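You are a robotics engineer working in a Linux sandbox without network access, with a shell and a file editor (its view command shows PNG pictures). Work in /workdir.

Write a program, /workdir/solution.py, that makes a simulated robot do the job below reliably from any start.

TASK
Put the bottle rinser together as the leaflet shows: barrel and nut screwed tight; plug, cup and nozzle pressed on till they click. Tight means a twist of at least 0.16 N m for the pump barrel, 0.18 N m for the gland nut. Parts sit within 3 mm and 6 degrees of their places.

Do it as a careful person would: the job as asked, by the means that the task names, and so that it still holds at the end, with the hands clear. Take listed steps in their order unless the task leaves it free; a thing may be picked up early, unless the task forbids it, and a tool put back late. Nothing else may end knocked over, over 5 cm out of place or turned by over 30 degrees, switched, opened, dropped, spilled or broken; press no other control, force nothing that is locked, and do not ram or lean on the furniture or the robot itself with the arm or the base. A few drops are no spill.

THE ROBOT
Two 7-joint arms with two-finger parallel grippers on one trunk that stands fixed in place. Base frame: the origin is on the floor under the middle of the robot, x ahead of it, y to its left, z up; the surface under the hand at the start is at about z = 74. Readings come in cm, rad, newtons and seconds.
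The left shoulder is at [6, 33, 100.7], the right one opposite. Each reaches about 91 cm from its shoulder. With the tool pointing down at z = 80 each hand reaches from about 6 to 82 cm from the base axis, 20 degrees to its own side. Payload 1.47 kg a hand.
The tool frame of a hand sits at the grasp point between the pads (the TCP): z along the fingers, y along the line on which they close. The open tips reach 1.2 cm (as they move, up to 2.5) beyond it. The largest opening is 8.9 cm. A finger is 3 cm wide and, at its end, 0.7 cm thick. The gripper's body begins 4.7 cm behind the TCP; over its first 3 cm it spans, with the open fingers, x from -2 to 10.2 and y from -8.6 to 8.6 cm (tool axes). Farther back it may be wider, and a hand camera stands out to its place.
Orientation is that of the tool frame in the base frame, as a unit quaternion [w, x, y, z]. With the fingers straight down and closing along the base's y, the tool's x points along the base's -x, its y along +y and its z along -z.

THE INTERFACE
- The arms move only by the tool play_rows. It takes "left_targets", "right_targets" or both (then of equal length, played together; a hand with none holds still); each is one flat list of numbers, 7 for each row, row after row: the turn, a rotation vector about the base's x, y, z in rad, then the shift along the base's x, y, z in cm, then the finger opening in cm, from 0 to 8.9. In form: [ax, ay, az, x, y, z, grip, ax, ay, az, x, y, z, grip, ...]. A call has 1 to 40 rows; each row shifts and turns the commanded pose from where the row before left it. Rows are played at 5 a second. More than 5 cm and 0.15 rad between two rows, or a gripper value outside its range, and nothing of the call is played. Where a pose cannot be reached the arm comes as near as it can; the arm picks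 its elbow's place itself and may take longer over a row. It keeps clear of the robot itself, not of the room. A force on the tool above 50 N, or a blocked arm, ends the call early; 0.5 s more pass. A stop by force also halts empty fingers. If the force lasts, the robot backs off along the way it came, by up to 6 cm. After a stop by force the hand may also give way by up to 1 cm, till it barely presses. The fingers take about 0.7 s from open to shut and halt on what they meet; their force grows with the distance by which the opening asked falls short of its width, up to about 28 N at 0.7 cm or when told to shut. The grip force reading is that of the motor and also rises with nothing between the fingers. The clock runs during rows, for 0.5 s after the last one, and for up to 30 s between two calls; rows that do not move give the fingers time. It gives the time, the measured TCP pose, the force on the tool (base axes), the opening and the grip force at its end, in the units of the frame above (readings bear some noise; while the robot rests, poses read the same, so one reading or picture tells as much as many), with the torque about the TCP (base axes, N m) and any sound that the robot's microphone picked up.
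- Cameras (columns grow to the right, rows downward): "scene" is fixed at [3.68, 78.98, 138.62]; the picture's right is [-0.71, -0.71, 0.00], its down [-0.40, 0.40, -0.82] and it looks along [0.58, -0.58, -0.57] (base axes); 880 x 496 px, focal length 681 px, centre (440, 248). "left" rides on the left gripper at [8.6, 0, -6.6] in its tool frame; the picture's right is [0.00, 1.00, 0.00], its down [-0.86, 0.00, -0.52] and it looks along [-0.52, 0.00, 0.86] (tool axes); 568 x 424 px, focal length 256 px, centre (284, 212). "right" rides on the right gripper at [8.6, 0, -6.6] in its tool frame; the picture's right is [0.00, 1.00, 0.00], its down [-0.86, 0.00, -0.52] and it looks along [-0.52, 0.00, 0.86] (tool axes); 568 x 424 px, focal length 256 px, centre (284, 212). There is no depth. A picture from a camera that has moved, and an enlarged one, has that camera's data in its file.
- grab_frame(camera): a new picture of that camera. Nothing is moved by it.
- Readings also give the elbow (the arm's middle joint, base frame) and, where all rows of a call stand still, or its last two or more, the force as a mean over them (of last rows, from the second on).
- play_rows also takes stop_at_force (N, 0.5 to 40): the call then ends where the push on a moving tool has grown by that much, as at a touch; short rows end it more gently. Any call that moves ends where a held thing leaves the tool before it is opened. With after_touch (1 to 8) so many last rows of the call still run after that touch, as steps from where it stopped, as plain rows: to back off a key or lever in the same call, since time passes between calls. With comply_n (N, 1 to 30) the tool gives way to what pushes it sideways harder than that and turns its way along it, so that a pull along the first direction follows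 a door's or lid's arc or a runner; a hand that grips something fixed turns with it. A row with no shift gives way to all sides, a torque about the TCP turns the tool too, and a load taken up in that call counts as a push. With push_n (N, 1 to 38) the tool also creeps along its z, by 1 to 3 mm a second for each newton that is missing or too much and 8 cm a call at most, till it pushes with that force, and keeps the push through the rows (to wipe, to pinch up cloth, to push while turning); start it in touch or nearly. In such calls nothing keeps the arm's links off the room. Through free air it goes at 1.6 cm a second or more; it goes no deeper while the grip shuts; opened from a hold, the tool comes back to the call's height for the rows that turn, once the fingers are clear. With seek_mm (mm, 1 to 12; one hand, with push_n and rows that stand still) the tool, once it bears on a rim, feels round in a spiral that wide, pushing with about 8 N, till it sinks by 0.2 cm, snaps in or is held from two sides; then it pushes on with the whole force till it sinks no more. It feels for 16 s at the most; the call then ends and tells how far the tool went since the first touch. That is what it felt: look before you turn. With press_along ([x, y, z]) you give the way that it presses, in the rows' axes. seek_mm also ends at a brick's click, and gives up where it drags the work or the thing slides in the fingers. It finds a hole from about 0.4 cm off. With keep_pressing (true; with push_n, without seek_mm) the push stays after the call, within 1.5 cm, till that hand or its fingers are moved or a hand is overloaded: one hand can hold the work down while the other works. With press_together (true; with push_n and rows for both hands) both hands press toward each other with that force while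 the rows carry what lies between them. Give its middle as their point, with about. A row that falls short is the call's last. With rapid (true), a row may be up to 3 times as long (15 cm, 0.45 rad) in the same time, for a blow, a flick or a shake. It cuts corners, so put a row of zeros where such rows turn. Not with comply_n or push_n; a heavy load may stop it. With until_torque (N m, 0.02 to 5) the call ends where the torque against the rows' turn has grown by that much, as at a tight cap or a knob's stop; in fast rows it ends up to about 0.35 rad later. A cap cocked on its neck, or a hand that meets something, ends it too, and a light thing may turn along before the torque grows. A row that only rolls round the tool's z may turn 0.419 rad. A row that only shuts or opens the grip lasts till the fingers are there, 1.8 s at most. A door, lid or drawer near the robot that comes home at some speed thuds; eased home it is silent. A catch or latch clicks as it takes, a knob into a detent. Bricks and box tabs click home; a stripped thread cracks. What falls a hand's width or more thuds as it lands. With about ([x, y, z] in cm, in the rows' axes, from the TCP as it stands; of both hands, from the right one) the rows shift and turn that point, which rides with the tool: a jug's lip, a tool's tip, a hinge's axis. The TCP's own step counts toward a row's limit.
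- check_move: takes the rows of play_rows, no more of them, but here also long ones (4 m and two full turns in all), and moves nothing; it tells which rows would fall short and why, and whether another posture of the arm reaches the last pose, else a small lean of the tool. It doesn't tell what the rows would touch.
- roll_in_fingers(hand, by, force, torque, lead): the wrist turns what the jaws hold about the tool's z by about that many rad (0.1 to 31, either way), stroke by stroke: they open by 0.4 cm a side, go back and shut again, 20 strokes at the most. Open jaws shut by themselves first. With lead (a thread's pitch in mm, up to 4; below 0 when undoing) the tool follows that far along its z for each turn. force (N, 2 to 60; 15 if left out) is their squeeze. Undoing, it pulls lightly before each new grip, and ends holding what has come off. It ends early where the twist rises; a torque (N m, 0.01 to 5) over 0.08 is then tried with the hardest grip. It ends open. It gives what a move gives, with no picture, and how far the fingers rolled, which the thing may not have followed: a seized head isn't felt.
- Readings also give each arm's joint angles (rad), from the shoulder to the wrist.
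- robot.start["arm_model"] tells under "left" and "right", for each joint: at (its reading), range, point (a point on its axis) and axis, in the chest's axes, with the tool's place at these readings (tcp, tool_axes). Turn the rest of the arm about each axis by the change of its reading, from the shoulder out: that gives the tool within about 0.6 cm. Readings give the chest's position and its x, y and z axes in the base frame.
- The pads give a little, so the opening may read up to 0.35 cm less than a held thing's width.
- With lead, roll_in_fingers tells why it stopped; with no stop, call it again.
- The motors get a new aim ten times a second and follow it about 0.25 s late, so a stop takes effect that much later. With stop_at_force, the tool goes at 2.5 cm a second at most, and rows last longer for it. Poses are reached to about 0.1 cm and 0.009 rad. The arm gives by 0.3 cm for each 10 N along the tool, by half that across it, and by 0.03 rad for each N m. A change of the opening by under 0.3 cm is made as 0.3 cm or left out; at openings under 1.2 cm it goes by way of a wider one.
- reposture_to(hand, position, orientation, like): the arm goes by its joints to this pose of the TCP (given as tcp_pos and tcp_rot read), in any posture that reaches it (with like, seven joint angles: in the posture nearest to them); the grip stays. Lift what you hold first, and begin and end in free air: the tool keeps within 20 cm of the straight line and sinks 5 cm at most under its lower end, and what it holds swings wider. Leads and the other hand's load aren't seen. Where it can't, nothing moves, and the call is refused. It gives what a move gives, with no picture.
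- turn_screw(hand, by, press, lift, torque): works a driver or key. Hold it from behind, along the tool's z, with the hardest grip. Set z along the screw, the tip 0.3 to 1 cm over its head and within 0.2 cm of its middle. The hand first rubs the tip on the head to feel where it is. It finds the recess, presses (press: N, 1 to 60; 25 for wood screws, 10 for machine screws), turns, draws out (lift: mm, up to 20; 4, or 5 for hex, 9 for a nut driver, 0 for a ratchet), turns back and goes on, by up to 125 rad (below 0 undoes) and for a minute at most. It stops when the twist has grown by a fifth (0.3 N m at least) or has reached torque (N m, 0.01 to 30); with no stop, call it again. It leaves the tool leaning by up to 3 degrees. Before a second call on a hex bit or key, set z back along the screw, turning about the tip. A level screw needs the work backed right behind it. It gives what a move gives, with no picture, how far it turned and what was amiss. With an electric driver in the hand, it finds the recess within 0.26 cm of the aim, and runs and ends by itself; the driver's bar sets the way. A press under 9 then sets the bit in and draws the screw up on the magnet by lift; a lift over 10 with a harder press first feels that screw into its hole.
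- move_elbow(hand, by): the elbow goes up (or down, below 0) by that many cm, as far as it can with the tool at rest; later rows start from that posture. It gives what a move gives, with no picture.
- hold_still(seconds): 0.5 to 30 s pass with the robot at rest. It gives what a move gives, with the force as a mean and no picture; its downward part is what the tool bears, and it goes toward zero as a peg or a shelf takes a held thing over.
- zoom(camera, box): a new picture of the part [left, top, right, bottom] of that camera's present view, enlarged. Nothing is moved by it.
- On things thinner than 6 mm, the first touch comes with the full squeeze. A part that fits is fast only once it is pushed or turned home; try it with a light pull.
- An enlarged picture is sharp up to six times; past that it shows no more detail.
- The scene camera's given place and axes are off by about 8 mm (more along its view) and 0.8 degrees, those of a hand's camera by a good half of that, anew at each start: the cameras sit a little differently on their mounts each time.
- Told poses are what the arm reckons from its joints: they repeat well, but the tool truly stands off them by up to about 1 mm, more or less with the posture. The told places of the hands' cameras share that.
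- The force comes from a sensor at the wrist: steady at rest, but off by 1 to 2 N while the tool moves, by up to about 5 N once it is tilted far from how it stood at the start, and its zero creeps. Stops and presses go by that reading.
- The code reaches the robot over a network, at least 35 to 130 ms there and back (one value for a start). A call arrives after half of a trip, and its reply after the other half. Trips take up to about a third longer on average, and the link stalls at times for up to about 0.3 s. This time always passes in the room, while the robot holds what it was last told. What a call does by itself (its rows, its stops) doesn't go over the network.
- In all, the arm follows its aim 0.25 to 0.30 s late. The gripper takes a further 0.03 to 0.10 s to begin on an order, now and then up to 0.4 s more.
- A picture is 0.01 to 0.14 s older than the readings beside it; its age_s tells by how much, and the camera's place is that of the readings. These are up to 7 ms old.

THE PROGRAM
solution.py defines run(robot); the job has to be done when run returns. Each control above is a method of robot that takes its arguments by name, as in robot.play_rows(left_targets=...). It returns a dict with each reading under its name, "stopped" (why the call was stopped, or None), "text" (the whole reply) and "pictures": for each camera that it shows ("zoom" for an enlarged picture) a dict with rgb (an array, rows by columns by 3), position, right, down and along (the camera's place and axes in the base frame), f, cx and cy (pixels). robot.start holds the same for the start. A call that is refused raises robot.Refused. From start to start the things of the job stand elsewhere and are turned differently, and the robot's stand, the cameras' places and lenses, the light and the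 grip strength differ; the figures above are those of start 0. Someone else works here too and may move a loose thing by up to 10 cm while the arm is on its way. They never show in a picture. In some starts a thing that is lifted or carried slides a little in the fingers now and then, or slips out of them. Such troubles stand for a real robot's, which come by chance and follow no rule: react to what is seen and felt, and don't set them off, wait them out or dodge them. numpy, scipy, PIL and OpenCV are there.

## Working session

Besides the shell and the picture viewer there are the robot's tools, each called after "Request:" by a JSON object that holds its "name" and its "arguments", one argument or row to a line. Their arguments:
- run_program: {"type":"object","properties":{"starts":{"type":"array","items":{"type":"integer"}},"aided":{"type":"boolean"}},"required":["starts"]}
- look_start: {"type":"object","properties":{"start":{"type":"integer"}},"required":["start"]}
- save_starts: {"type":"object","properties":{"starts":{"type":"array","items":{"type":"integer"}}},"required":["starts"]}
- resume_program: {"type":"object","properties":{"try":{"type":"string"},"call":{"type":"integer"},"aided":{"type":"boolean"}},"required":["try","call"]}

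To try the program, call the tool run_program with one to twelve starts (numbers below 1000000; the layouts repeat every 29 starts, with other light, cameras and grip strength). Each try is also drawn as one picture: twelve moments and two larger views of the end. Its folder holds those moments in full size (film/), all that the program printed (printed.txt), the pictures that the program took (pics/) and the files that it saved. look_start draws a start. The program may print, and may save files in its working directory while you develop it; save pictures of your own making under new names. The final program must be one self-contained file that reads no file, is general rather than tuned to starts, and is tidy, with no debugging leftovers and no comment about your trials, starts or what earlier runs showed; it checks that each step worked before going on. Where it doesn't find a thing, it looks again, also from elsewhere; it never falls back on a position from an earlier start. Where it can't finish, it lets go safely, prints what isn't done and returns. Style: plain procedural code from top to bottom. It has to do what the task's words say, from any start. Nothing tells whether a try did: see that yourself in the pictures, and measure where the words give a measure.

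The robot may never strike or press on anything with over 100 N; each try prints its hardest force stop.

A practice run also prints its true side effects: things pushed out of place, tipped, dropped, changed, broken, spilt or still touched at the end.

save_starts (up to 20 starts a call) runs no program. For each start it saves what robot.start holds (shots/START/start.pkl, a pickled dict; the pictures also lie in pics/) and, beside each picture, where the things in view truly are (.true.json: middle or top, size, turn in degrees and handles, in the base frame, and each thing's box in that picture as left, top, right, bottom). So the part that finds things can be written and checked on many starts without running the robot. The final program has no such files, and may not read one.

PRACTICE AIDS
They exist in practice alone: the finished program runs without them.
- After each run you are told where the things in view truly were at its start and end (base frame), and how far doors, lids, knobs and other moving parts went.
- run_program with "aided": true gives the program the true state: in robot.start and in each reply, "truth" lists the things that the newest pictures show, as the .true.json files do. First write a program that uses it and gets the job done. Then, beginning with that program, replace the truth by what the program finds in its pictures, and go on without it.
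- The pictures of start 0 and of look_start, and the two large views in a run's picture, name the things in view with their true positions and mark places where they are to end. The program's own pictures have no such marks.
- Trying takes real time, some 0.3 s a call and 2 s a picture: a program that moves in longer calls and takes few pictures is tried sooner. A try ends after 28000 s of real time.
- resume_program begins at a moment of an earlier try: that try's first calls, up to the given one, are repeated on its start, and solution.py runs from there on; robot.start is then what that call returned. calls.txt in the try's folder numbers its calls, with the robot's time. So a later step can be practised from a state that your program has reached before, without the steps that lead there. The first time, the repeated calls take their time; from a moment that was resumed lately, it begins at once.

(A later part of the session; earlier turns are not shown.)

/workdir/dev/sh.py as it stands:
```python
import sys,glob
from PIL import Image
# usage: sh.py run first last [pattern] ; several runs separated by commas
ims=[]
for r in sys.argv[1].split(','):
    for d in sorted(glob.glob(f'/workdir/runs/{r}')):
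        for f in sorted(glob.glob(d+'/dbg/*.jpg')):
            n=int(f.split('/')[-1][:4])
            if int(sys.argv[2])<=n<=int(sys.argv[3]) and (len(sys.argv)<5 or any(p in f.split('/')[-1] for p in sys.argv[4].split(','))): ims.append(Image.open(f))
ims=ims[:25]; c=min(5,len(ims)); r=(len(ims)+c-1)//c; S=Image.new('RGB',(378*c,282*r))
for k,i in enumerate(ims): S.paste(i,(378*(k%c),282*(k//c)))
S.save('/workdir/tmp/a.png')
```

Request:
{"name": "run_program", "arguments": {
  "starts": [58,59,60,61,62,65,66,68,69,72],
  "aided": true
}}

```text
start 58: the program ran to its end; ended at 1300 s after 910 calls; force stops 0; side effects: none; picture: runs/044_start58/film.png
truly, at the start (base frame, cm): rinser bowl middle [59.6, 23.5, 77.0], turned -3.0 degrees; strainer ring middle [51.6, 49.1, 76.2], turned -166.0 degrees; seal ring middle [49.5, 39.2, 75.2], turned 151.0 degrees; valve ball middle [50.3, -6.5, 75.7], turned 16.0 degrees; spring middle [50.8, 1.6, 77.2], turned 90.0 degrees; plunger middle [72.9, -3.2, 79.7], turned 92.0 degrees; guide bush middle [50.4, 6.7, 76.1], turned 131.0 degrees; drip grid middle [66.2, 48.6, 76.2], turned 96.0 degrees; drain plug middle [49.4, -12.5, 76.2], turned 104.0 degrees; pump barrel middle [66.8, 9.0, 78.7], turned -173.0 degrees; gland nut middle [65.2, -18.5, 74.8], turned -101.0 degrees; bottle cup middle [75.4, -15.2, 76.8], turned -84.0 degrees; spray nozzle middle [59.9, -20.1, 75.3], turned -49.0 degrees; pump board middle [62.9, -3.6, 75.2], turned -88.0 degrees
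truly, at the end (base frame, cm): rinser bowl middle [34.8, -0.1, 77.0], turned -61.0 degrees; strainer ring middle [34.7, -0.2, 76.0], turned 59.0 degrees; seal ring middle [34.8, -0.2, 75.6], turned 74.0 degrees; valve ball middle [34.7, -0.1, 77.5], turned -42.0 degrees; spring middle [34.7, -0.1, 79.4], turned 19.0 degrees; plunger middle [34.8, -0.1, 86.4], turned 25.0 degrees; guide bush middle [34.7, -0.2, 83.9], turned 59.0 degrees; drip grid middle [34.8, -0.1, 80.7], turned 110.0 degrees; drain plug middle [35.5, -5.5, 76.1], turned -178.0 degrees; pump barrel middle [34.8, -0.1, 79.7], turned 86.0 degrees; gland nut middle [34.8, -0.1, 83.3], turned -170.0 degrees; bottle cup middle [34.8, -0.1, 88.3], turned -44.0 degrees; spray nozzle middle [34.7, -0.1, 91.4], turned 5.0 degrees; muslin middle [35.0, -48.3, 75.9], its own corners [[25.5, -52.3, 74.1], [29.8, -45.0, 74.1], [40.3, -45.9, 74.1], [34.4, -55.4, 74.2]], 23% lying open; blue glass cloth middle [52.5, -50.7, 76.0], its own corners [[52.3, -51.0, 74.1], [56.9, -39.0, 75.8], [57.7, -43.5, 77.1], [42.7, -56.3, 74.1]], 22% lying open; grid board middle [61.8, 48.1, 74.8], turned -84.0 degrees
the bowl is no longer where it was
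The rinser is together.

start 59: the program ran to its end; ended at 1431 s after 967 calls; force stops 0; side effects: none; picture: runs/044_start59/film.png
truly, at the start (base frame, cm): rinser bowl middle [68.4, 14.3, 77.0], turned -89.0 degrees; strainer ring middle [45.8, 46.2, 75.2], turned -173.0 degrees; seal ring middle [50.6, 35.6, 75.2], turned -99.0 degrees; valve ball middle [65.7, -5.9, 75.7], turned 95.0 degrees; spring middle [58.0, -13.6, 77.2], turned 60.0 degrees; plunger middle [73.5, -9.0, 79.7], turned 90.0 degrees; guide bush middle [60.1, -18.8, 76.1], turned 101.0 degrees; drip grid middle [64.0, 51.4, 76.2], turned -17.0 degrees; drain plug middle [59.4, -9.0, 76.2], turned 40.0 degrees; pump barrel middle [72.0, -2.8, 78.7], turned 148.0 degrees; gland nut middle [62.0, -25.3, 74.8], turned -148.0 degrees; bottle cup middle [72.8, -20.2, 76.8], turned -95.0 degrees; spray nozzle middle [57.9, -2.2, 76.3], turned -18.0 degrees; pump board middle [63.5, -9.0, 75.2], turned -90.0 degrees; grid board middle [64.0, 41.5, 74.8], turned -90.0 degrees
truly, at the end (base frame, cm): rinser bowl middle [35.0, 8.0, 77.0], turned 140.0 degrees; strainer ring middle [35.0, 7.9, 76.0], turned -24.0 degrees; seal ring middle [34.9, 8.0, 75.6], turned 134.0 degrees; valve ball middle [34.8, 8.0, 77.5], turned 8.0 degrees; spring middle [34.9, 8.0, 79.4], turned -15.0 degrees; plunger middle [35.0, 8.0, 86.4], turned 18.0 degrees; guide bush middle [35.0, 8.0, 83.9], turned 39.0 degrees; drip grid middle [34.9, 8.2, 80.7], turned -2.0 degrees; drain plug middle [32.4, 12.7, 76.0], turned -51.0 degrees; pump barrel middle [35.0, 8.0, 79.7], turned -45.0 degrees; gland nut middle [35.0, 8.0, 83.3], turned 117.0 degrees; bottle cup middle [35.0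, 8.0, 88.3], turned -47.0 degrees; spray nozzle middle [35.0, 8.1, 91.5], turned 15.0 degrees; muslin middle [35.0, -53.3, 75.9], its own corners [[25.5, -57.3, 74.1], [29.8, -50.0, 74.1], [40.3, -50.8, 74.1], [34.4, -60.4, 74.2]], 23% lying open; blue glass cloth middle [52.6, -55.7, 76.0], its own corners [[52.3, -56.0, 74.1], [57.0, -44.0, 75.8], [57.8, -48.5, 77.1], [42.7, -61.3, 74.1]], 22% lying open; grid board middle [64.0, 41.5, 74.8], turned -90.0 degrees
The rinser is together.

start 60: the program ran to its end; ended at 1344 s after 959 calls; force stops 0; side effects: none; picture: runs/044_start60/film.png
truly, at the start (base frame, cm): rinser bowl middle [64.0, 6.6, 77.0], turned -2.0 degrees; strainer ring middle [42.9, 37.5, 75.7], turned -111.0 degrees; seal ring middle [51.3, 28.1, 75.2], turned 173.0 degrees; valve ball middle [56.5, -10.7, 75.7], turned 95.0 degrees; spring middle [61.1, -21.4, 77.2], turned -90.0 degrees; plunger middle [73.5, -19.0, 79.7], turned 90.0 degrees; guide bush middle [53.1, -36.0, 75.1], turned 170.0 degrees; drip grid middle [63.9, 29.1, 76.2], turned 87.0 degrees; drain plug middle [46.9, -16.6, 74.9], turned 108.0 degrees; pump barrel middle [69.4, -8.3, 78.7], turned 121.0 degrees; gland nut middle [54.0, -27.9, 75.9], turned 92.0 degrees; bottle cup middle [67.4, -27.2, 76.8], turned -91.0 degrees; spray nozzle middle [65.2, -35.5, 75.3], turned 155.0 degrees; pump board middle [63.5, -19.0, 75.2], turned -90.0 degrees; muslin middle [35.0, -63.3, 75.9], its own corners [[25.5, -67.3, 74.1], [29.8, -60.0, 74.1], [40.3, -60.8, 74.1], [34.4, -70.4, 74.2]], 23% lying open; blue glass cloth middle [52.6, -65.7, 76.0], its own corners [[52.3, -66.0, 74.1], [57.0, -54.0, 75.8], [57.8, -58.5, 77.1], [42.7,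 -71.3, 74.1]], 22% lying open
truly, at the end (base frame, cm): rinser bowl middle [34.8, 1.2, 77.0], turned -97.0 degrees; strainer ring middle [34.8, 1.3, 76.0], turned 96.0 degrees; seal ring middle [34.7, 1.2, 75.6], turned 80.0 degrees; valve ball middle [34.8, 1.2, 77.5], turned 3.0 degrees; spring middle [34.8, 1.3, 79.4], turned -70.0 degrees; plunger middle [34.8, 1.2, 86.4], turned 118.0 degrees; guide bush middle [34.8, 1.2, 83.9], turned -138.0 degrees; drip grid middle [34.8, 1.3, 80.7], turned 100.0 degrees; drain plug middle [32.2, -3.5, 76.0], turned 29.0 degrees; pump barrel middle [34.8, 1.2, 79.7], turned 50.0 degrees; gland nut middle [34.8, 1.2, 83.3], turned 127.0 degrees; bottle cup middle [34.8, 1.2, 88.3], turned -33.0 degrees; spray nozzle middle [34.8, 1.3, 91.4], turned -134.0 degrees; muslin middle [35.0, -63.3, 75.9], its own corners [[25.5, -67.3, 74.1], [29.8, -60.0, 74.1], [40.3, -60.8, 74.1], [34.4, -70.4, 74.2]], 23% lying open; blue glass cloth middle [52.6, -65.7, 76.0], its own corners [[52.3, -66.0, 74.1], [57.0, -54.0, 75.8], [57.8, -58.5, 77.1], [42.7, -71.3, 74.1]], 22% lying open; grid board middle [59.4, 29.3, 74.8], turned -93.0 degrees
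The rinser is together.

start 61: the program ran to its end; ended at 1371 s after 914 calls; force stops 0; side effects: none; picture: runs/044_start61/film.png
truly, at the start (base frame, cm): rinser bowl middle [64.7, 12.3, 77.0], turned 89.0 degrees; strainer ring middle [48.8, 38.3, 76.0], turned -164.0 degrees; seal ring middle [55.9, 48.3, 74.9], turned 104.0 degrees; valve ball middle [64.8, -17.1, 75.7], turned -144.0 degrees; spring middle [50.9, -30.2, 76.2], turned 72.0 degrees; plunger middle [73.5, -14.0, 79.7], turned 90.0 degrees; guide bush middle [64.1, -3.4, 76.1], turned 110.0 degrees; drip grid middle [68.5, 36.5, 76.2], turned 90.0 degrees; drain plug middle [56.3, -4.6, 76.2], turned -129.0 degrees; pump barrel middle [81.0, 2.9, 75.7], turned -2.0 degrees; gland nut middle [58.3, -27.4, 75.5], turned 18.0 degrees; bottle cup middle [80.8, -22.3, 75.8], turned 143.0 degrees; spray nozzle middle [53.5, -10.7, 76.3], turned 50.0 degrees; pump board middle [63.5, -14.0, 75.2], turned -90.0 degrees; grid board middle [64.0, 36.5, 74.8], turned -90.0 degrees
truly, at the end (base frame, cm): rinser bowl middle [35.2, 3.7, 77.0], turned 34.0 degrees; strainer ring middle [35.1, 3.6, 76.0], turned 80.0 degrees; seal ring middle [35.1, 3.7, 75.6], turned 31.0 degrees; valve ball middle [35.2, 3.7, 77.5], turned -146.0 degrees; spring middle [35.2, 3.7, 79.4], turned 113.0 degrees; plunger middle [35.3, 3.7, 86.4], turned 114.0 degrees; guide bush middle [35.3, 3.6, 83.9], turned 77.0 degrees; drip grid middle [35.2, 3.7, 80.7], turned 85.0 degrees; drain plug middle [40.5, 4.8, 76.1], turned 104.0 degrees; pump barrel middle [35.2, 3.7, 79.7], turned 86.0 degrees; gland nut middle [35.2, 3.7, 83.3], turned 78.0 degrees; bottle cup middle [35.3,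 3.7, 88.3], turned 74.0 degrees; spray nozzle middle [35.3, 3.7, 91.5], turned 96.0 degrees; muslin middle [35.0, -58.3, 75.9], its own corners [[25.5, -62.3, 74.1], [29.8, -55.0, 74.1], [40.3, -55.8, 74.1], [34.4, -65.4, 74.2]], 23% lying open; blue glass cloth middle [52.6, -60.7, 76.0], its own corners [[52.3, -61.0, 74.1], [57.0, -49.0, 75.8], [57.8, -53.5, 77.1], [42.7, -66.3, 74.1]], 22% lying open; grid board middle [64.0, 36.5, 74.8], turned -90.0 degrees
the fingers met something on their way to the grid
The rinser is together.

start 62: the program ran to its end; ended at 1325 s after 886 calls; force stops 0; side effects: none; picture: runs/044_start62/film.png
truly, at the start (base frame, cm): rinser bowl middle [55.1, 4.3, 77.0], turned -93.0 degrees; strainer ring middle [48.4, 43.9, 75.7], turned 147.0 degrees; seal ring middle [50.4, 27.1, 75.2], turned -151.0 degrees; valve ball middle [50.2, -26.1, 75.7], turned -141.0 degrees; spring middle [50.6, -19.9, 77.2], turned 161.0 degrees; plunger middle [73.3, -19.8, 79.7], turned 91.0 degrees; guide bush middle [59.1, -8.9, 76.1], turned -23.0 degrees; drip grid middle [68.5, 31.5, 76.2], turned 90.0 degrees; drain plug middle [61.4, -14.9, 76.2], turned 11.0 degrees; pump barrel middle [76.1, -7.9, 78.7], turned -120.0 degrees; gland nut middle [56.9, -27.4, 75.8], turned -88.0 degrees; bottle cup middle [74.5, -30.8, 76.8], turned 54.0 degrees; spray nozzle middle [54.3, -16.2, 76.3], turned -96.0 degrees; pump board middle [63.3, -19.9, 75.2], turned -89.0 degrees; grid board middle [64.0, 31.5, 74.8], turned -90.0 degrees
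truly, at the end (base frame, cm): rinser bowl middle [36.1, 0.7, 77.0], turned -104.0 degrees; strainer ring middle [36.1, 0.7, 76.0], turned 108.0 degrees; seal ring middle [36.1, 0.8, 75.6], turned -149.0 degrees; spring middle [36.1, 0.7, 79.4], turned 170.0 degrees; plunger middle [36.2, 0.8, 86.4], turned 100.0 degrees; guide bush middle [36.2, 0.8, 83.9], turned -23.0 degrees; drip grid middle [36.2, 0.8, 80.7], turned 103.0 degrees; drain plug middle [32.9, -3.6, 76.0], turned 46.0 degrees; gland nut middle [36.1, 0.7, 83.3], turned -79.0 degrees; bottle cup middle [36.2, 0.8, 88.3], turned 113.0 degrees; spray nozzle middle [36.2, 0.8, 91.4], turned -68.0 degrees; muslin middle [35.0, -63.3, 75.9], its own corners [[25.5, -67.3, 74.1], [29.8, -60.0, 74.1], [40.3, -60.8, 74.1], [34.4, -70.4, 74.2]], 23% lying open; blue glass cloth middle [52.6, -65.7, 76.0], its own corners [[52.3, -66.0, 74.1], [57.0, -54.0, 75.8], [57.8, -58.5, 77.1], [42.7, -71.3, 74.1]], 22% lying open
The rinser is together.

start 65: the program ran to its end; ended at 1397 s after 942 calls; force stops 0; side effects: none; picture: runs/044_start65/film.png
truly, at the start (base frame, cm): rinser bowl middle [66.4, 16.5, 77.0], turned -4.0 degrees; strainer ring middle [50.1, 39.9, 75.2], turned -14.0 degrees; seal ring middle [62.7, 30.6, 75.0], turned -153.0 degrees; valve ball middle [56.6, -1.4, 75.7], turned 18.0 degrees; spring middle [65.9, -25.0, 76.2], turned 17.0 degrees; plunger middle [78.5, -9.0, 79.7], turned 90.0 degrees; guide bush middle [53.4, -18.7, 75.5], turned 100.0 degrees; drip grid middle [69.6, 45.3, 76.2], turned -89.0 degrees; drain plug middle [61.8, -12.5, 76.2], turned 103.0 degrees; pump barrel middle [75.9, 0.1, 78.7], turned 169.0 degrees; gland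 nut middle [65.9, 0.1, 75.8], turned 79.0 degrees; bottle cup middle [76.4, -17.5, 76.8], turned -45.0 degrees; spray nozzle middle [63.4, -7.2, 76.3], turned 27.0 degrees; grid board middle [68.0, 42.5, 74.8], turned -87.0 degrees
truly, at the end (base frame, cm): rinser bowl middle [36.6, -0.5, 77.0], turned -33.0 degrees; strainer ring middle [36.6, -0.6, 76.0], turned -80.0 degrees; seal ring middle [36.5, -0.6, 75.6], turned -174.0 degrees; valve ball middle [36.6, -0.5, 77.5], turned -47.0 degrees; plunger middle [36.6, -0.6, 86.4], turned 110.0 degrees; guide bush middle [36.6, -0.6, 83.9], turned 68.0 degrees; drip grid middle [36.5, -0.6, 80.7], turned -65.0 degrees; drain plug middle [39.7, -4.9, 76.0], turned -156.0 degrees; pump barrel middle [36.6, -0.5, 79.7], turned 180.0 degrees; gland nut middle [36.6, -0.5, 83.3], turned 39.0 degrees; bottle cup middle [36.6, -0.6, 88.3], turned -18.0 degrees; spray nozzle middle [36.6, -0.6, 91.4], turned -15.0 degrees; muslin middle [40.0, -53.3, 75.9], its own corners [[30.5, -57.3, 74.1], [34.8, -50.0, 74.1], [45.3, -50.8, 74.1], [39.4, -60.4, 74.2]], 23% lying open; blue glass cloth middle [57.6, -55.7, 76.0], its own corners [[57.3, -56.0, 74.1], [62.0, -44.0, 75.8], [62.8, -48.5, 77.1], [47.7, -61.3, 74.1]], 22% lying open
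the left hand was stopped: stopped in row 11 (left hand): the held thing left the tool; the commanded pose is now the measured one
the nozzle is no longer where it was
The rinser is together.

start 66: the program ran to its end; ended at 1302 s after 917 calls; force stops 0; side effects: none; picture: runs/044_start66/film.png
truly, at the start (base frame, cm): rinser bowl middle [69.0, 19.4, 77.0], turned 86.0 degrees; strainer ring middle [43.5, 51.3, 75.2], turned 67.0 degrees; seal ring middle [48.7, 43.3, 74.9], turned 100.0 degrees; valve ball middle [50.7, -10.4, 75.7], turned -87.0 degrees; spring middle [47.2, 6.1, 75.0], turned 94.0 degrees; plunger middle [73.5, -4.0, 79.7], turned 90.0 degrees; guide bush middle [53.0, -19.0, 75.1], turned -20.0 degrees; drip grid middle [64.1, 42.6, 76.2], turned 87.0 degrees; drain plug middle [59.3, 6.7, 76.2], turned -4.0 degrees; pump barrel middle [68.9, 4.8, 78.7], turned 11.0 degrees; gland nut middle [57.5, 1.0, 75.8], turned -21.0 degrees; bottle cup middle [66.5, -14.2, 76.8], turned -57.0 degrees; spray nozzle middle [64.9, -4.6, 76.3], turned -6.0 degrees; pump board middle [63.5, -4.0, 75.2], turned -90.0 degrees; grid board middle [64.0, 46.5, 74.8], turned -90.0 degrees
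truly, at the end (base frame, cm): rinser bowl middle [34.2, -6.1, 77.0], turned 21.0 degrees; strainer ring middle [34.3, -6.1, 76.0], turned -83.0 degrees; seal ring middle [34.2, -6.1, 75.6], turned -38.0 degrees; valve ball middle [34.3, -6.2, 77.5], turned -67.0 degrees; spring middle [34.2, -6.2, 79.4], turned -61.0 degrees; plunger middle [34.3, -6.1, 86.4], turned 32.0 degrees; guide bush middle [34.2, -6.1, 83.9], turned -5.0 degrees; drip grid middle [34.3, -6.1, 80.7], turned 86.0 degrees; drain plug middle [39.6, -6.2, 76.0], turned -158.0 degrees; pump barrel middle [34.2, -6.1, 79.7], turned -71.0 degrees; gland nut middle [34.2, -6.1, 83.3], turned -32.0 degrees; bottle cup middle [34.3, -6.1, 88.3], turned -28.0 degrees; spray nozzle middle [34.3, -6.1, 91.5], turned 14.0 degrees; muslin middle [35.0, -48.3, 75.9], its own corners [[25.5, -52.3, 74.1], [29.8, -45.0, 74.1], [40.3, -45.9, 74.1], [34.4, -55.4, 74.2]], 23% lying open; blue glass cloth middle [52.5, -50.7, 76.0], its own corners [[52.3, -51.0, 74.1], [56.9, -39.0, 75.8], [57.7, -43.5, 77.1], [42.7, -56.3, 74.1]], 22% lying open; grid board middle [64.0, 46.5, 74.8], turned -90.0 degrees
The rinser is together.

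start 68: the program ran to its end; ended at 971 s after 633 calls; force stops 0; side effects: none; picture: runs/044_start68/film.png
truly, at the start (base frame, cm): rinser bowl middle [62.5, 6.7, 77.0], turned 103.0 degrees; strainer ring middle [44.9, 36.3, 75.2], turned 151.0 degrees; seal ring middle [53.2, 26.5, 75.2], turned 90.0 degrees; valve ball middle [60.2, -35.5, 74.7], turned 160.0 degrees; spring middle [59.2, -9.4, 77.2], turned -67.0 degrees; plunger middle [73.5, -19.0, 79.7], turned 90.0 degrees; guide bush middle [58.7, -16.8, 76.1], turned -169.0 degrees; drip grid middle [68.5, 31.5, 76.2], turned 90.0 degrees; drain plug middle [52.7, -18.8, 76.3], turned -175.0 degrees; pump barrel middle [77.0, -8.4, 78.7], turned -175.0 degrees; gland nut middle [65.8, -32.2, 75.6], turned 129.0 degrees; bottle cup middle [77.2, -28.6, 76.8], turned -35.0 degrees; spray nozzle middle [62.4, -22.4, 76.3], turned -89.0 degrees
truly, at the end (base frame, cm): rinser bowl middle [36.7, 0.7, 77.0], turned 83.0 degrees; strainer ring middle [36.7, 0.7, 76.0], turned 75.0 degrees; seal ring middle [36.8, 0.7, 75.6], turned 55.0 degrees; valve ball middle [60.2, -35.5, 74.7], turned 160.0 degrees; spring middle [58.5, -8.2, 77.2], turned -67.0 degrees; plunger middle [73.5, -19.0, 79.7], turned 90.0 degrees; guide bush middle [58.7, -16.8, 76.1], turned -169.0 degrees; drip grid middle [68.5, 31.5, 76.2], turned 90.0 degrees; drain plug middle [39.3, 5.4, 76.0], turned -135.0 degrees; pump barrel middle [36.7, 0.7, 79.7], turned -102.0 degrees; gland nut middle [65.8, -32.2, 75.6], turned 129.0 degrees; bottle cup middle [77.2, -28.6, 76.8], turned -35.0 degrees; spray nozzle middle [62.4, -22.4, 76.3], turned -89.0 degrees; muslin middle [35.0, -63.3, 75.9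], its own corners [[25.5, -67.3, 74.1], [29.8, -60.0, 74.1], [40.3, -60.8, 74.1], [34.4, -70.4, 74.2]], 23% lying open; blue glass cloth middle [52.6, -65.7, 76.0], its own corners [[52.3, -66.0, 74.1], [57.0, -54.0, 75.8], [57.8, -58.5, 77.1], [42.7, -71.3, 74.1]], 22% lying open
the fingers did not close on the ball
the fingers did not close on the ball
the fingers did not close on the ball
the fingers did not close on the ball
the fingers did not close on the ball
the fingers did not close on the ball
the fingers did not close on the ball
the fingers did not close on the ball
the fingers did not close on the ball
the fingers did not close on the ball
Not fitted: ball, spring, plunger, bush, nut, grid, cup, nozzle

start 69: the program ran to its end; ended at 1306 s after 910 calls; force stops 0; side effects: none; picture: runs/044_start69/film.png
truly, at the start (base frame, cm): rinser bowl middle [70.8, 19.0, 77.0], turned -86.0 degrees; strainer ring middle [53.4, 52.1, 76.1], turned 47.0 degrees; seal ring middle [64.4, 37.7, 75.2], turned 43.0 degrees; valve ball middle [57.2, -15.3, 75.7], turned -179.0 degrees; spring middle [63.7, -9.8, 77.2], turned 167.0 degrees; plunger middle [78.6, -9.2, 79.7], turned 89.0 degrees; guide bush middle [68.7, -4.7, 76.1], turned -5.0 degrees; drip grid middle [72.9, 52.9, 76.2], turned -171.0 degrees; drain plug middle [62.3, -2.4, 76.2], turned -168.0 degrees; pump barrel middle [62.7, 8.4, 75.7], turned -179.0 degrees; gland nut middle [55.9, -23.8, 74.8], turned 29.0 degrees; bottle cup middle [80.4, -3.0, 76.8], turned 169.0 degrees; spray nozzle middle [67.8, -20.2, 76.3], turned -93.0 degrees; pump board middle [68.6, -8.9, 75.2], turned -91.0 degrees
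truly, at the end (base frame, cm): rinser bowl middle [37.1, 0.3, 77.0], turned -136.0 degrees; strainer ring middle [37.1, 0.3, 76.0], turned -80.0 degrees; seal ring middle [37.1, 0.2, 75.6], turned -6.0 degrees; valve ball middle [37.1, 0.4, 77.5], turned 162.0 degrees; spring middle [37.2, 0.4, 79.4], turned 175.0 degrees; plunger middle [37.2, 0.3, 86.4], turned 102.0 degrees; drip grid middle [37.1, 0.3, 80.7], turned 33.0 degrees; drain plug middle [32.1, -1.8, 76.1], turned -110.0 degrees; pump barrel middle [37.1, 0.3, 79.7], turned 116.0 degrees; gland nut middle [37.1, 0.3, 83.3], turned -2.0 degrees; bottle cup middle [37.2, 0.3, 88.3], turned -138.0 degrees; spray nozzle middle [37.2, 0.4, 91.4], turned -42.0 degrees; muslin middle [40.0, -53.3, 75.9], its own corners [[30.5, -57.3, 74.1], [34.8, -50.0, 74.1], [45.3, -50.8, 74.1], [39.4, -60.4, 74.2]], 23% lying open; blue glass cloth middle [57.6, -55.7, 76.0], its own corners [[57.3, -56.0, 74.1], [62.0, -44.0, 75.8], [62.8, -48.5, 77.1], [47.7, -61.3, 74.1]], 22% lying open
The rinser is together.

start 72: the program ran to its end; ended at 1272 s after 860 calls; force stops 0; side effects: none; picture: runs/044_start72/film.png
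truly, at the start (base frame, cm): rinser bowl middle [65.8, 18.3, 77.0], turned 93.0 degrees; strainer ring middle [55.2, 53.9, 76.0], turned 38.0 degrees; seal ring middle [64.9, 35.0, 75.2], turned -63.0 degrees; valve ball middle [60.8, -18.1, 75.7], turned -52.0 degrees; spring middle [69.7, 2.2, 77.2], turned 5.0 degrees; plunger middle [78.5, -9.0, 79.7], turned 90.0 degrees; guide bush middle [60.2, -13.3, 76.1], turned -69.0 degrees; drip grid middle [75.8, 52.0, 76.2], turned -85.0 degrees; drain plug middle [64.7, -6.7, 76.2], turned -98.0 degrees; pump barrel middle [63.5, 3.3, 78.7], turned -61.0 degrees; gland nut middle [53.9, -15.3, 75.6], turned 103.0 degrees; bottle cup middle [75.5, 1.8, 76.8], turned -102.0 degrees; spray nozzle middle [62.9, -22.8, 75.3], turned 140.0 degrees; pump board middle [68.5, -9.0, 75.2], turned -90.0 degrees; muslin middle [40.0, -53.3, 75.9], its own corners [[30.5, -57.3, 74.1], [34.8, -50.0, 74.1], [45.3, -50.8, 74.1], [39.4, -60.4, 74.2]], 23% lying open; blue glass cloth middle [57.6, -55.7, 76.0], its own corners [[57.3, -56.0, 74.1], [62.0, -44.0, 75.8], [62.8, -48.5, 77.1], [47.7, -61.3, 74.1]], 22% lying open
truly, at the end (base frame, cm): rinser bowl middle [36.6, 0.1, 77.0], turned -1.0 degrees; strainer ring middle [36.6, 0.2, 76.0], turned -93.0 degrees; seal ring middle [36.7, 0.2, 75.6], turned 179.0 degrees; valve ball middle [36.7, 0.2, 77.5], turned 7.0 degrees; spring middle [36.7, 0.1, 79.4], turned -46.0 degrees; plunger middle [36.7, 0.2, 86.4], turned 94.0 degrees; guide bush middle [36.7, 0.2, 83.9], turned -75.0 degrees; drip grid middle [36.6, 0.1, 80.7], turned 107.0 degrees; drain plug middle [41.6, -1.9, 76.0], turned -145.0 degrees; pump barrel middle [36.6, 0.1, 79.7], turned -173.0 degrees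; gland nut middle [36.6, 0.1, 83.3], turned 75.0 degrees; bottle cup middle [36.7, 0.2, 88.3], turned -133.0 degrees; spray nozzle middle [36.7, 0.2, 91.4], turned 126.0 degrees; muslin middle [40.0, -53.3, 75.9], its own corners [[30.5, -57.3, 74.1], [34.8, -50.0, 74.1], [45.3, -50.8, 74.1], [39.4, -60.4, 74.2]], 23% lying open; blue glass cloth middle [57.6, -55.7, 76.0], its own corners [[57.3, -56.0, 74.1], [62.0, -44.0, 75.8], [62.8, -48.5, 77.1], [47.7, -61.3, 74.1]], 22% lying open
The rinser is together.
```

```bash
cd /workdir; grep "parts" runs/044_start68/log.txt | cut -c1-260; sed -n '/== drop_in ball/,$p' runs/044_start68/log.txt | grep -v "play_rows\|posture" | cut -c1-170 | head -50;  n=$(grep "== drop_in ball" runs/044_start68/log.txt | sed 's/.*#\([0-9]*\).*/\1/'); python3 dev/sh.py 044_start68 $((n+1)) $((n+110)) look
```

```text
[91s #58]   parts 14s bowl[62 7] grid[68 31] strainer[45 36] seal[53 26] cup[77 -29] bush[59 -17] nozzle[63 -23] plug[53 -19] nut[66 -32] plunger[74 -19] barrel[77 -8] spring[57 13]!22.2 ball[59 -9]!26.6 missing []
[720s #453] == drop_in ball cpu 39
[730s #460]   look ball [58.80 -9.10 75.00] t0.0 err[-1.40 26.40 1.00] tt0 scores [0.78 0.34 0.32]
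[730s #460]   take ball right pitch -0.00 lean 0 roll 0 clear 0.60 [0.00 0.00 2.75]
[740s #466] !! the fingers did not close on the ball
[753s #476]   look ball [58.95 -9.10 75.00] t0.0 err[-1.25 26.40 1.00] tt0 scores [0.72 0.31 0.26]
[753s #476]   take ball right pitch -0.00 lean 0 roll 0 clear 0.60 [0.00 0.00 2.75]
[762s #482] !! the fingers did not close on the ball
[774s #492]   look ball [58.95 -8.65 75.00] t0.0 err[-1.25 26.85 1.00] tt0 scores [0.76 0.34 0.28]
[774s #492]   take ball right pitch -0.00 lean 0 roll 0 clear 0.60 [0.00 0.00 2.75]
[783s #498] !! the fingers did not close on the ball
[796s #508]   look ball [58.65 -8.35 75.00] t0.0 err[-1.55 27.15 1.00] tt0 scores [0.60 0.34 0.20]
[796s #508]   take ball right pitch -0.00 lean 0 roll 0 clear 0.60 [0.00 0.00 2.75]
[805s #514] !! the fingers did not close on the ball
[824s #530]   look ball [58.95 -8.35 75.00] t0.0 err[-1.25 27.15 1.00] tt0 scores [0.77 0.33 0.33]
[832s #536]   look ball [59.25 -8.50 75.00] t0.0 err[-0.95 27.00 1.00] tt0 scores [0.76 0.34 0.30]
[832s #536]   take ball right pitch -0.00 lean 0 roll 0 clear 0.60 [0.00 0.00 2.75]
[841s #542] !! the fingers did not close on the ball
[855s #552]   look ball [58.95 -8.20 75.00] t0.0 err[-1.25 27.30 1.00] tt0 scores [0.54 0.32 0.18]
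[855s #552]   take ball right pitch -0.00 lean 0 roll 0 clear 0.60 [0.00 0.00 2.75]
[864s #558] !! the fingers did not close on the ball
[876s #568]   look ball [58.65 -8.95 75.00] t0.0 err[-1.55 26.55 1.00] tt0 scores [0.72 0.30 0.25]
[876s #568]   take ball right pitch -0.00 lean 0 roll 0 clear 0.60 [0.00 0.00 2.75]
[886s #574] !! the fingers did not close on the ball
[899s #584]   look ball [58.65 -8.20 75.00] t0.0 err[-1.55 27.30 1.00] tt0 scores [0.65 0.25 0.23]
[907s #590]   look ball [58.35 -8.20 75.00] t0.0 err[-1.85 27.30 1.00] tt0 scores [0.76 0.34 0.32]
[907s #590]   take ball right pitch -0.00 lean 0 roll 0 clear 0.60 [0.00 0.00 2.75]
[916s #596] !! the fingers did not close on the ball
[930s #606]   look ball [58.80 -8.35 75.00] t0.0 err[-1.40 27.15 1.00] tt0 scores [0.78 0.29 0.22]
[930s #606]   take ball right pitch -0.00 lean 0 roll 0 clear 0.60 [0.00 0.00 2.75]
[941s #612] !! the fingers did not close on the ball
[953s #622]   look ball [58.95 -7.90 75.00] t0.0 err[-1.25 27.60 1.00] tt0 scores [0.53 0.31 0.15]
[953s #622]   take ball right pitch -0.00 lean 0 roll 0 clear 0.60 [0.00 0.00 2.75]
[962s #628] !! the fingers did not close on the ball
[967s #632] == park right cpu 43
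[971s #633] !! Not fitted: ball, spring, plunger, bush, nut, grid, cup, nozzle
[971s #633] END cpu 43
```

View /workdir/tmp/a.png

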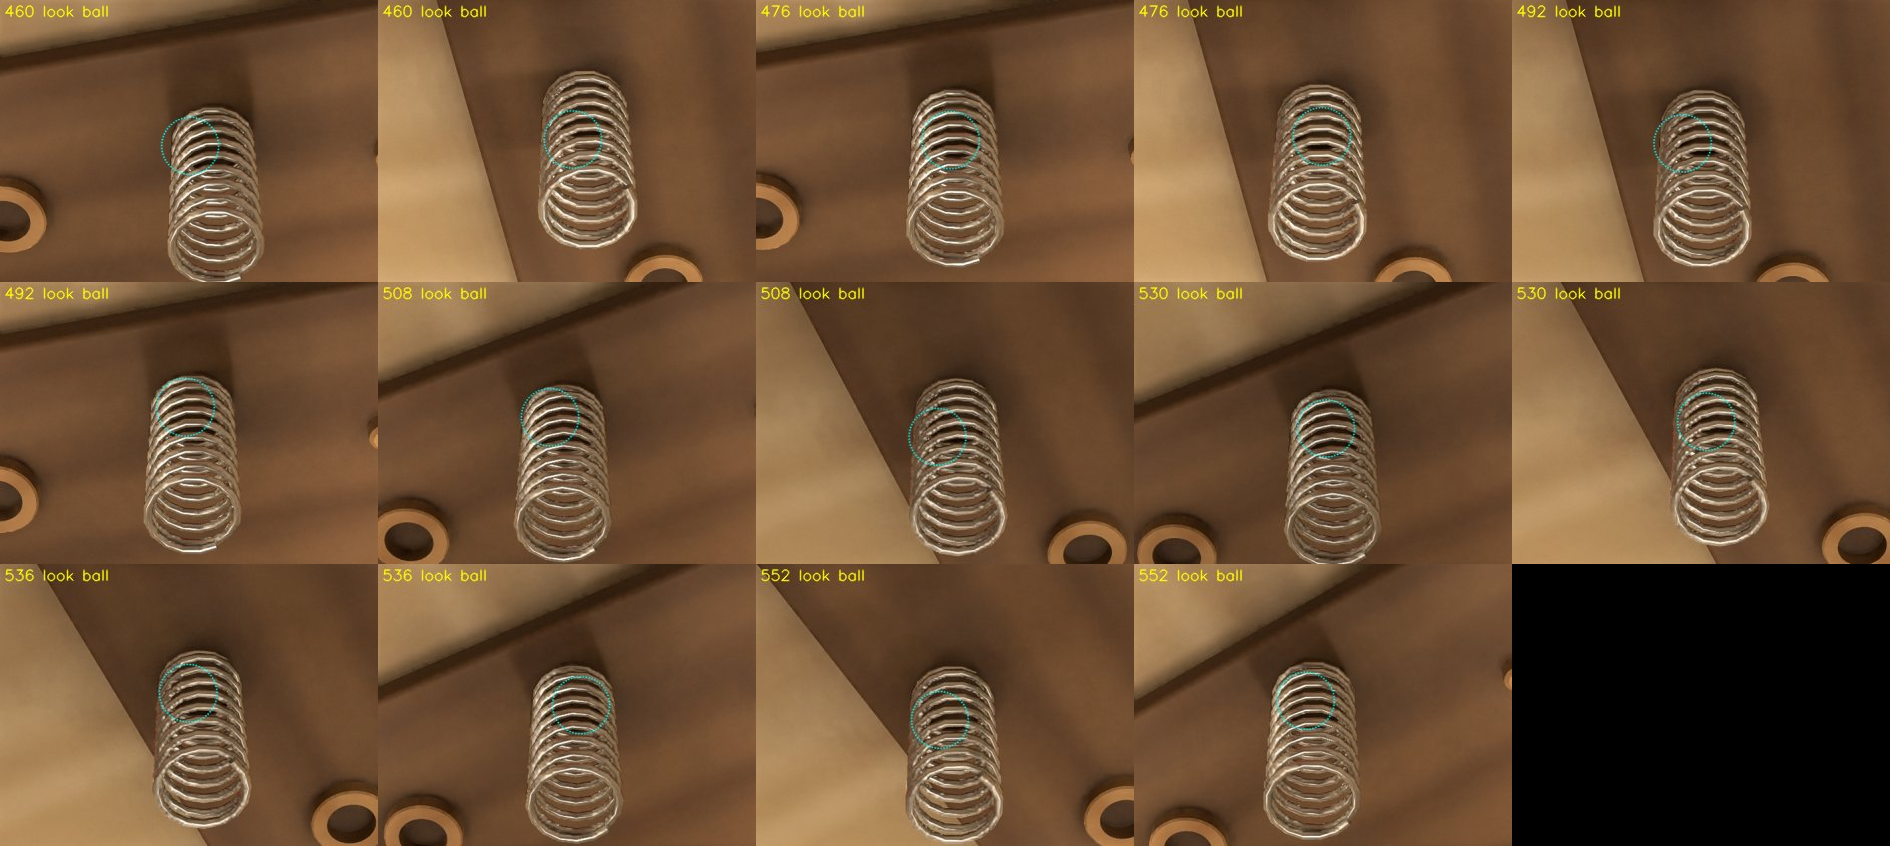

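```bash
cd /workdir && wc -l src/*.py && cat src/f_look.py
```

```text
   182 src/a_head.py
   144 src/b_arm.py
   239 src/c_fit.py
   338 src/d_find.py
   194 src/e_room.py
   257 src/f_look.py
   335 src/g_handle.py
   523 src/h_job.py
  2212 total


# ---------------------------------------------------------------- looking round

def close_up(hand, name, pose, spare=0.8):
    return zoom_on(hand, middle_of(name, pose), 1.1 * size_of(name) + spare)


def wide_view(hand):
    """The camera's whole view, put together from four enlarged quarters."""
    half = rig.picture_size[hand] / 2
    boxes = [np.r_[half * corner, half * corner + half] for corner in ((0, 0), (1, 0), (0, 1), (1, 1))]
    tiles = [view_of(hand, call("zoom", camera=hand, box=box.tolist())["pictures"]["zoom"])
             for box in boxes]
    tiles[0].rgb = np.vstack([np.hstack([tile.rgb for tile in tiles[k:k + 2]]) for k in (0, 2)])
    return tiles[0]


def survey():
    """Views of the whole table, each time from another line."""
    x, height = ((57, 26), (42, 30), (61, 27))[rig.surveys % 3]
    rig.surveys += 1
    views = []
    for hand, stops in (("left", (44, 22, 0)), ("right", (-2, -24))):
        for y in stops:
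            look_from(hand, pointing_down([x, y, TABLE + height], SIDE[hand] * np.pi / 2))
            views.append(wide_view(hand))
    return views


def look_pose(hand, point, yaw, pitches, distance):
    """A pose in free air that points the camera at the point, as (price, tool, joints), or None."""
    for price, pitch in enumerate(pitches):
        tool = pointing_down((0, 0, 0), yaw, pitch)
        camera = tool @ rig.mount[hand]
        tool = shifted(tool, point - distance * camera[:3, 2] - camera[:3, 3])
        lift = max(rise_needed(carry(tool, hand_points(OPEN)[::5]), 2), TABLE + 15 - tool[2, 3], 0)
        tool = shifted(tool, lift * UP)
        joints = posture_for(hand, tool) if lift < 9 else None
        if joints is not None and joints[5] > 0.2:
            return 0.2 * price + 0.03 * lift + effort(hand, tool) + awkwardness(joints), tool, joints
    return None


def hidden_share(name, pose, eye):
    points = points_of(name, pose)
    return behind_parts(things(name), points[::len(points) // 40 + 1], eye).mean()


def two_looks(name, pose, distance=25):
    """A hand and two poses of it that show the part freely from two sides."""
    pairs, middle = [], middle_of(name, pose)
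    for hand in HANDS:
        looks = []
        for yaw in YAWS[::2] + rig.chance.uniform(0, 0.5) if SIDE[hand] * middle[1] > -18 else ():
            if look := look_pose(hand, middle, yaw, (0, 0.25, -0.25, -0.45), distance):
                price, tool, joints = look
                price += 2 * hidden_share(name, pose, (tool @ rig.mount[hand])[:3, 3])
                looks.append((price, yaw, joints[6], tool))
        for first, second in permutations(looks, 2):
            turning = abs(first[2] - joints_of(hand)[6]) + abs(second[2] - first[2]) + abs(second[2])
            price = first[0] + second[0] + np.cos(first[1] - second[1]) ** 2 + 0.04 * turning
            pairs.append((price, hand, (first[3], second[3])))
    if not pairs:
        raise Trouble(f"no hand can look at the {name}")
    return min(pairs, key=lambda pair: pair[0])[1:]


def look_from(hand, tool):
    if abs(joints_of(hand)[0]) > 2.5:
        if rig.working not in (None, hand):
            park(rig.working)
        park(hand)
    travel(hand, tool, OPEN)
    rest(hand)


def taken_by_other(name, pose, claimed):
    """Whether a sighting is only another part, whose place is known."""
    middle = middle_of(name, pose)
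    return any(np.linalg.norm(middle - middle_of(other, place)) < max(1.2, 0.4 * size_of(other))
               for other, place in claimed if other not in (name, "bowl"))


def find_parts(views):
    """Notes where the parts that aren't fitted lie, and other places where they might."""
    wanted = [name for name in COLOURS if name not in rig.fitted and name != "bowl"]
    before, rig.loose = rig.loose, {name: pose for name, pose in rig.loose.items() if name == "bowl"}
    rig.guesses = {name: [] for name in COLOURS}
    for names in ([name for name in wanted if name != "ball"], {"ball"} & set(wanted)):
        found = [(score * (1.4 if np.linalg.norm((pose - before.get(name, 0))[:2, 3]) < 1.5 else 1), name, pose)
                 for name in names for score, pose in locate(name, views)]
        for score, name, pose in sorted(found, key=lambda sighting: -sighting[0]):
            if name not in rig.loose and not taken_by_other(name, pose, things()):
                rig.loose[name] = pose
            else:
                rig.guesses[name].append(pose)


def find_bowl(views):
    """The bowl's pose from the outline of its colour."""
    sightings = sightings_of("bowl", views)
    if not sightings:
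        raise Trouble("the bowl is not in sight")
    return frame([*sightings[0][1][:2], TABLE])


def take_stock():
    """Looks over the whole table, and into the bowl, for the loose parts."""
    views = survey()
    if "bowl" in rig.fitted:
        hand, tools = two_looks("bowl", rig.bowl, 22)
        for tool in tools:
            look_from(hand, tool)
            views.append(see_bowl(hand))
    else:
        rig.loose["bowl"] = fit("bowl", find_bowl(views), views, (0.6, 0.3, 0.12), (1, 1) + (1e-4,) * 4)
    find_parts(views)


def tell_from_nozzle(found, views):
    """The plug looks much like the nozzle; a place is left to the one that fits it better."""
    rivals = locate("nozzle", views)
    for score, pose in found:
        same = [rival for rival in rivals if taken_by_other("plug", pose, [("nozzle", rival[1])])]
        if score > 0.3 and same and same[0][0] > score:
            rig.loose["nozzle"] = same[0][1]
        elif score > 0.3 and taken_by_other("plug", pose, [t for t in things() if t[0] == "nozzle"]):
            del rig.loose["nozzle"]


def neighbours_of(name, pose):
    """The other loose parts within a finger's length of this place."""
    middle = middle_of(name, pose)
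    return [other for other, place in rig.loose.items() if other != name
            and np.linalg.norm(middle_of(other, place) - middle) < 3 + size_of(name) + size_of(other)]


def look_closely(name, guess):
    """Two close views of a place; gives them if they show the part, and notes its pose.

    The spring glitters as the ball does, so it is measured first if it is near.
    """
    if name == "ball" and "spring" in neighbours_of(name, guess):
        look_closely("spring", rig.loose["spring"])
    for _ in range(2):
        try:
            hand, tools = two_looks(name, guess)
        except Trouble:
            return None
        views = []
        for tool in tools:
            look_from(hand, tool)
            views.append(close_up(hand, name, guess, 2.2))
        found = locate(name, views)
        if name == "plug":
            tell_from_nozzle(found, views)
        if name == "barrel":
            pose = fit(name, guess, views, (0.25, 0.12, 0.06), SETTLED if tilt_of(guess) < 0.02 else FREE)
            score = min(agreement(name, pose, view) for view in views)
            found += [(score, pose)] * (score > 0.45)
        found = [(score, pose) for score, pose in found if not taken_by_other(name, pose, things())]
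        if not found:
            return None
        for score, pose in found:
            if np.linalg.norm(middle_of(name, pose) - middle_of(name, guess)) < 2.2 and score > 0.3:
                rig.loose[name] = pose
                return views
        guess = found[0][1]
    return None


def doubt(name):
    """After repeated mishaps: looks whether the part's neighbours, or the part, are elsewhere."""
    noted = rig.loose[name]
    for other in neighbours_of(name, noted):
        if other in rig.loose:
            look_closely(other, rig.loose[other])
    if rig.mishaps > 3 and any(look_closely(name, guess) for guess in rig.guesses[name][:2]):
        rig.guesses[name] = [noted]


def seek(name):
    """Close views of a loose part, wherever it has got to."""
    for surveys_left in (3, 2, 1, 0):
        guesses = [rig.loose[name]] if name in rig.loose else []
        for guess in guesses + (rig.guesses[name][:2] if surveys_left < 3 else []):
            if views := look_closely(name, guess):
                return views
        if surveys_left:
            take_stock()
    raise Lost(f"the {name} is nowhere to be seen")


def see_bowl(hand):
    """Refits the bowl to a new picture from where the hand is."""
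    others = things("bowl") + ([(rig.held[hand][0], held_pose(hand))] if rig.held[hand] else [])
    view = close_up(hand, "bowl", rig.bowl, 0)
    bowl = fit("bowl", rig.bowl, [view], (0.4, 0.2, 0.1, 0.05), UPRIGHT, others=others)
    if agreement("bowl", bowl, view, others) < 0.25:
        wide = zoom_on(hand, rig.bowl[:3, 3], 40)
        bowl = fit("bowl", find_bowl([wide]), [wide], (0.8, 0.4, 0.2, 0.1), UPRIGHT)
        if agreement("bowl", bowl, wide) < 0.25 or np.linalg.norm(bowl - rig.bowl) > 12:
            raise Trouble("the bowl is not where it was")
    rig.bowl = frame([*bowl[:2, 3], TABLE])
    return view


# ---------------------------------------------------------------- calibrating the hand cameras

def calibration_views(hand, bowl, count):
    middle, looks = middle_of("bowl", bowl), []
    for index, yaw in enumerate(YAWS):
        pitches = ((0, -0.25, -0.45), (-0.25, 0, -0.45), (0.3, 0, -0.25))[index % 3]
        if look := look_pose(hand, middle, yaw, pitches, (24, 31)[index % 2]):
            looks.append(look)
    looks.sort(key=lambda look: look[2][6] * np.sign(-joints_of(hand)[6] or 1))
    if len(looks) < 3:
        raise Trouble(f"the {hand} hand can't look at the bowl")
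    views = []
    for index in np.unique(np.linspace(0, len(looks) - 1, count).round().astype(int)):
        look_from(hand, looks[index][1])
        views.append(close_up(hand, "bowl", bowl, 1.5))
    return views


def remount(hand, mount, views):
    rig.mount[hand] = mount
    for view in views:
        view.camera = view.tool @ rig.mount[view.hand]


def calibrate(hand, bowl, count):
    """Finds how the camera truly sits on the hand from views of the bowl; gives the bowl's pose."""
    views, mount = calibration_views(hand, bowl, count), rig.mount[hand]
    slopes, places = [[0, 0, 0, 0, 0, 3], *(0.03 * np.eye(6)[:3])], [3 * TABLE, 0, 0, 0]
    for view in views:
        for _, middle, _, _ in sightings_of("bowl", [view])[:1]:
            alone = fit("bowl", pose_from("bowl", middle, UP), [view], (0.5, 0.25, 0.1), UPRIGHT)
            slopes += np.c_[-view.camera[:3, :3], np.eye(3)].tolist()
            places += alone[:3, 3].tolist()
    rough = np.linalg.lstsq(np.array(slopes), np.array(places), rcond=None)[0]
    total = np.r_[rough[:3], 0, 0, 0, rough[3:] - [*rough[3:5], TABLE]]
    slack = np.array([0.6, 0.6, 0.6, 0.01, 0.01, 0.01, 1, 1, 0.02])
    for reach in np.repeat([0.5, 0.25, 0.12, 0.06, 0.05], 2):
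        remount(hand, mount @ nudge(total[:6]), views)
        bowl = frame([*rough[3:5], TABLE] + total[6:])
        matches = []
        for view in views:
            points, directions = edges_in(view, "bowl", bowl)
            ways, misses, strengths = match_edges(view, points, directions, reach)
            matches.append((np.c_[-motion_slopes(points, ways, view.camera), ways], misses, strengths))
        total += robust_step(*map(np.concatenate, zip(*matches)), reach, slack, total)
    if min(agreement("bowl", bowl, view) for view in views) < 0.35:
        rig.mount[hand] = mount
        raise Trouble(f"the {hand} camera's views of the bowl don't agree")
    return bowl
```

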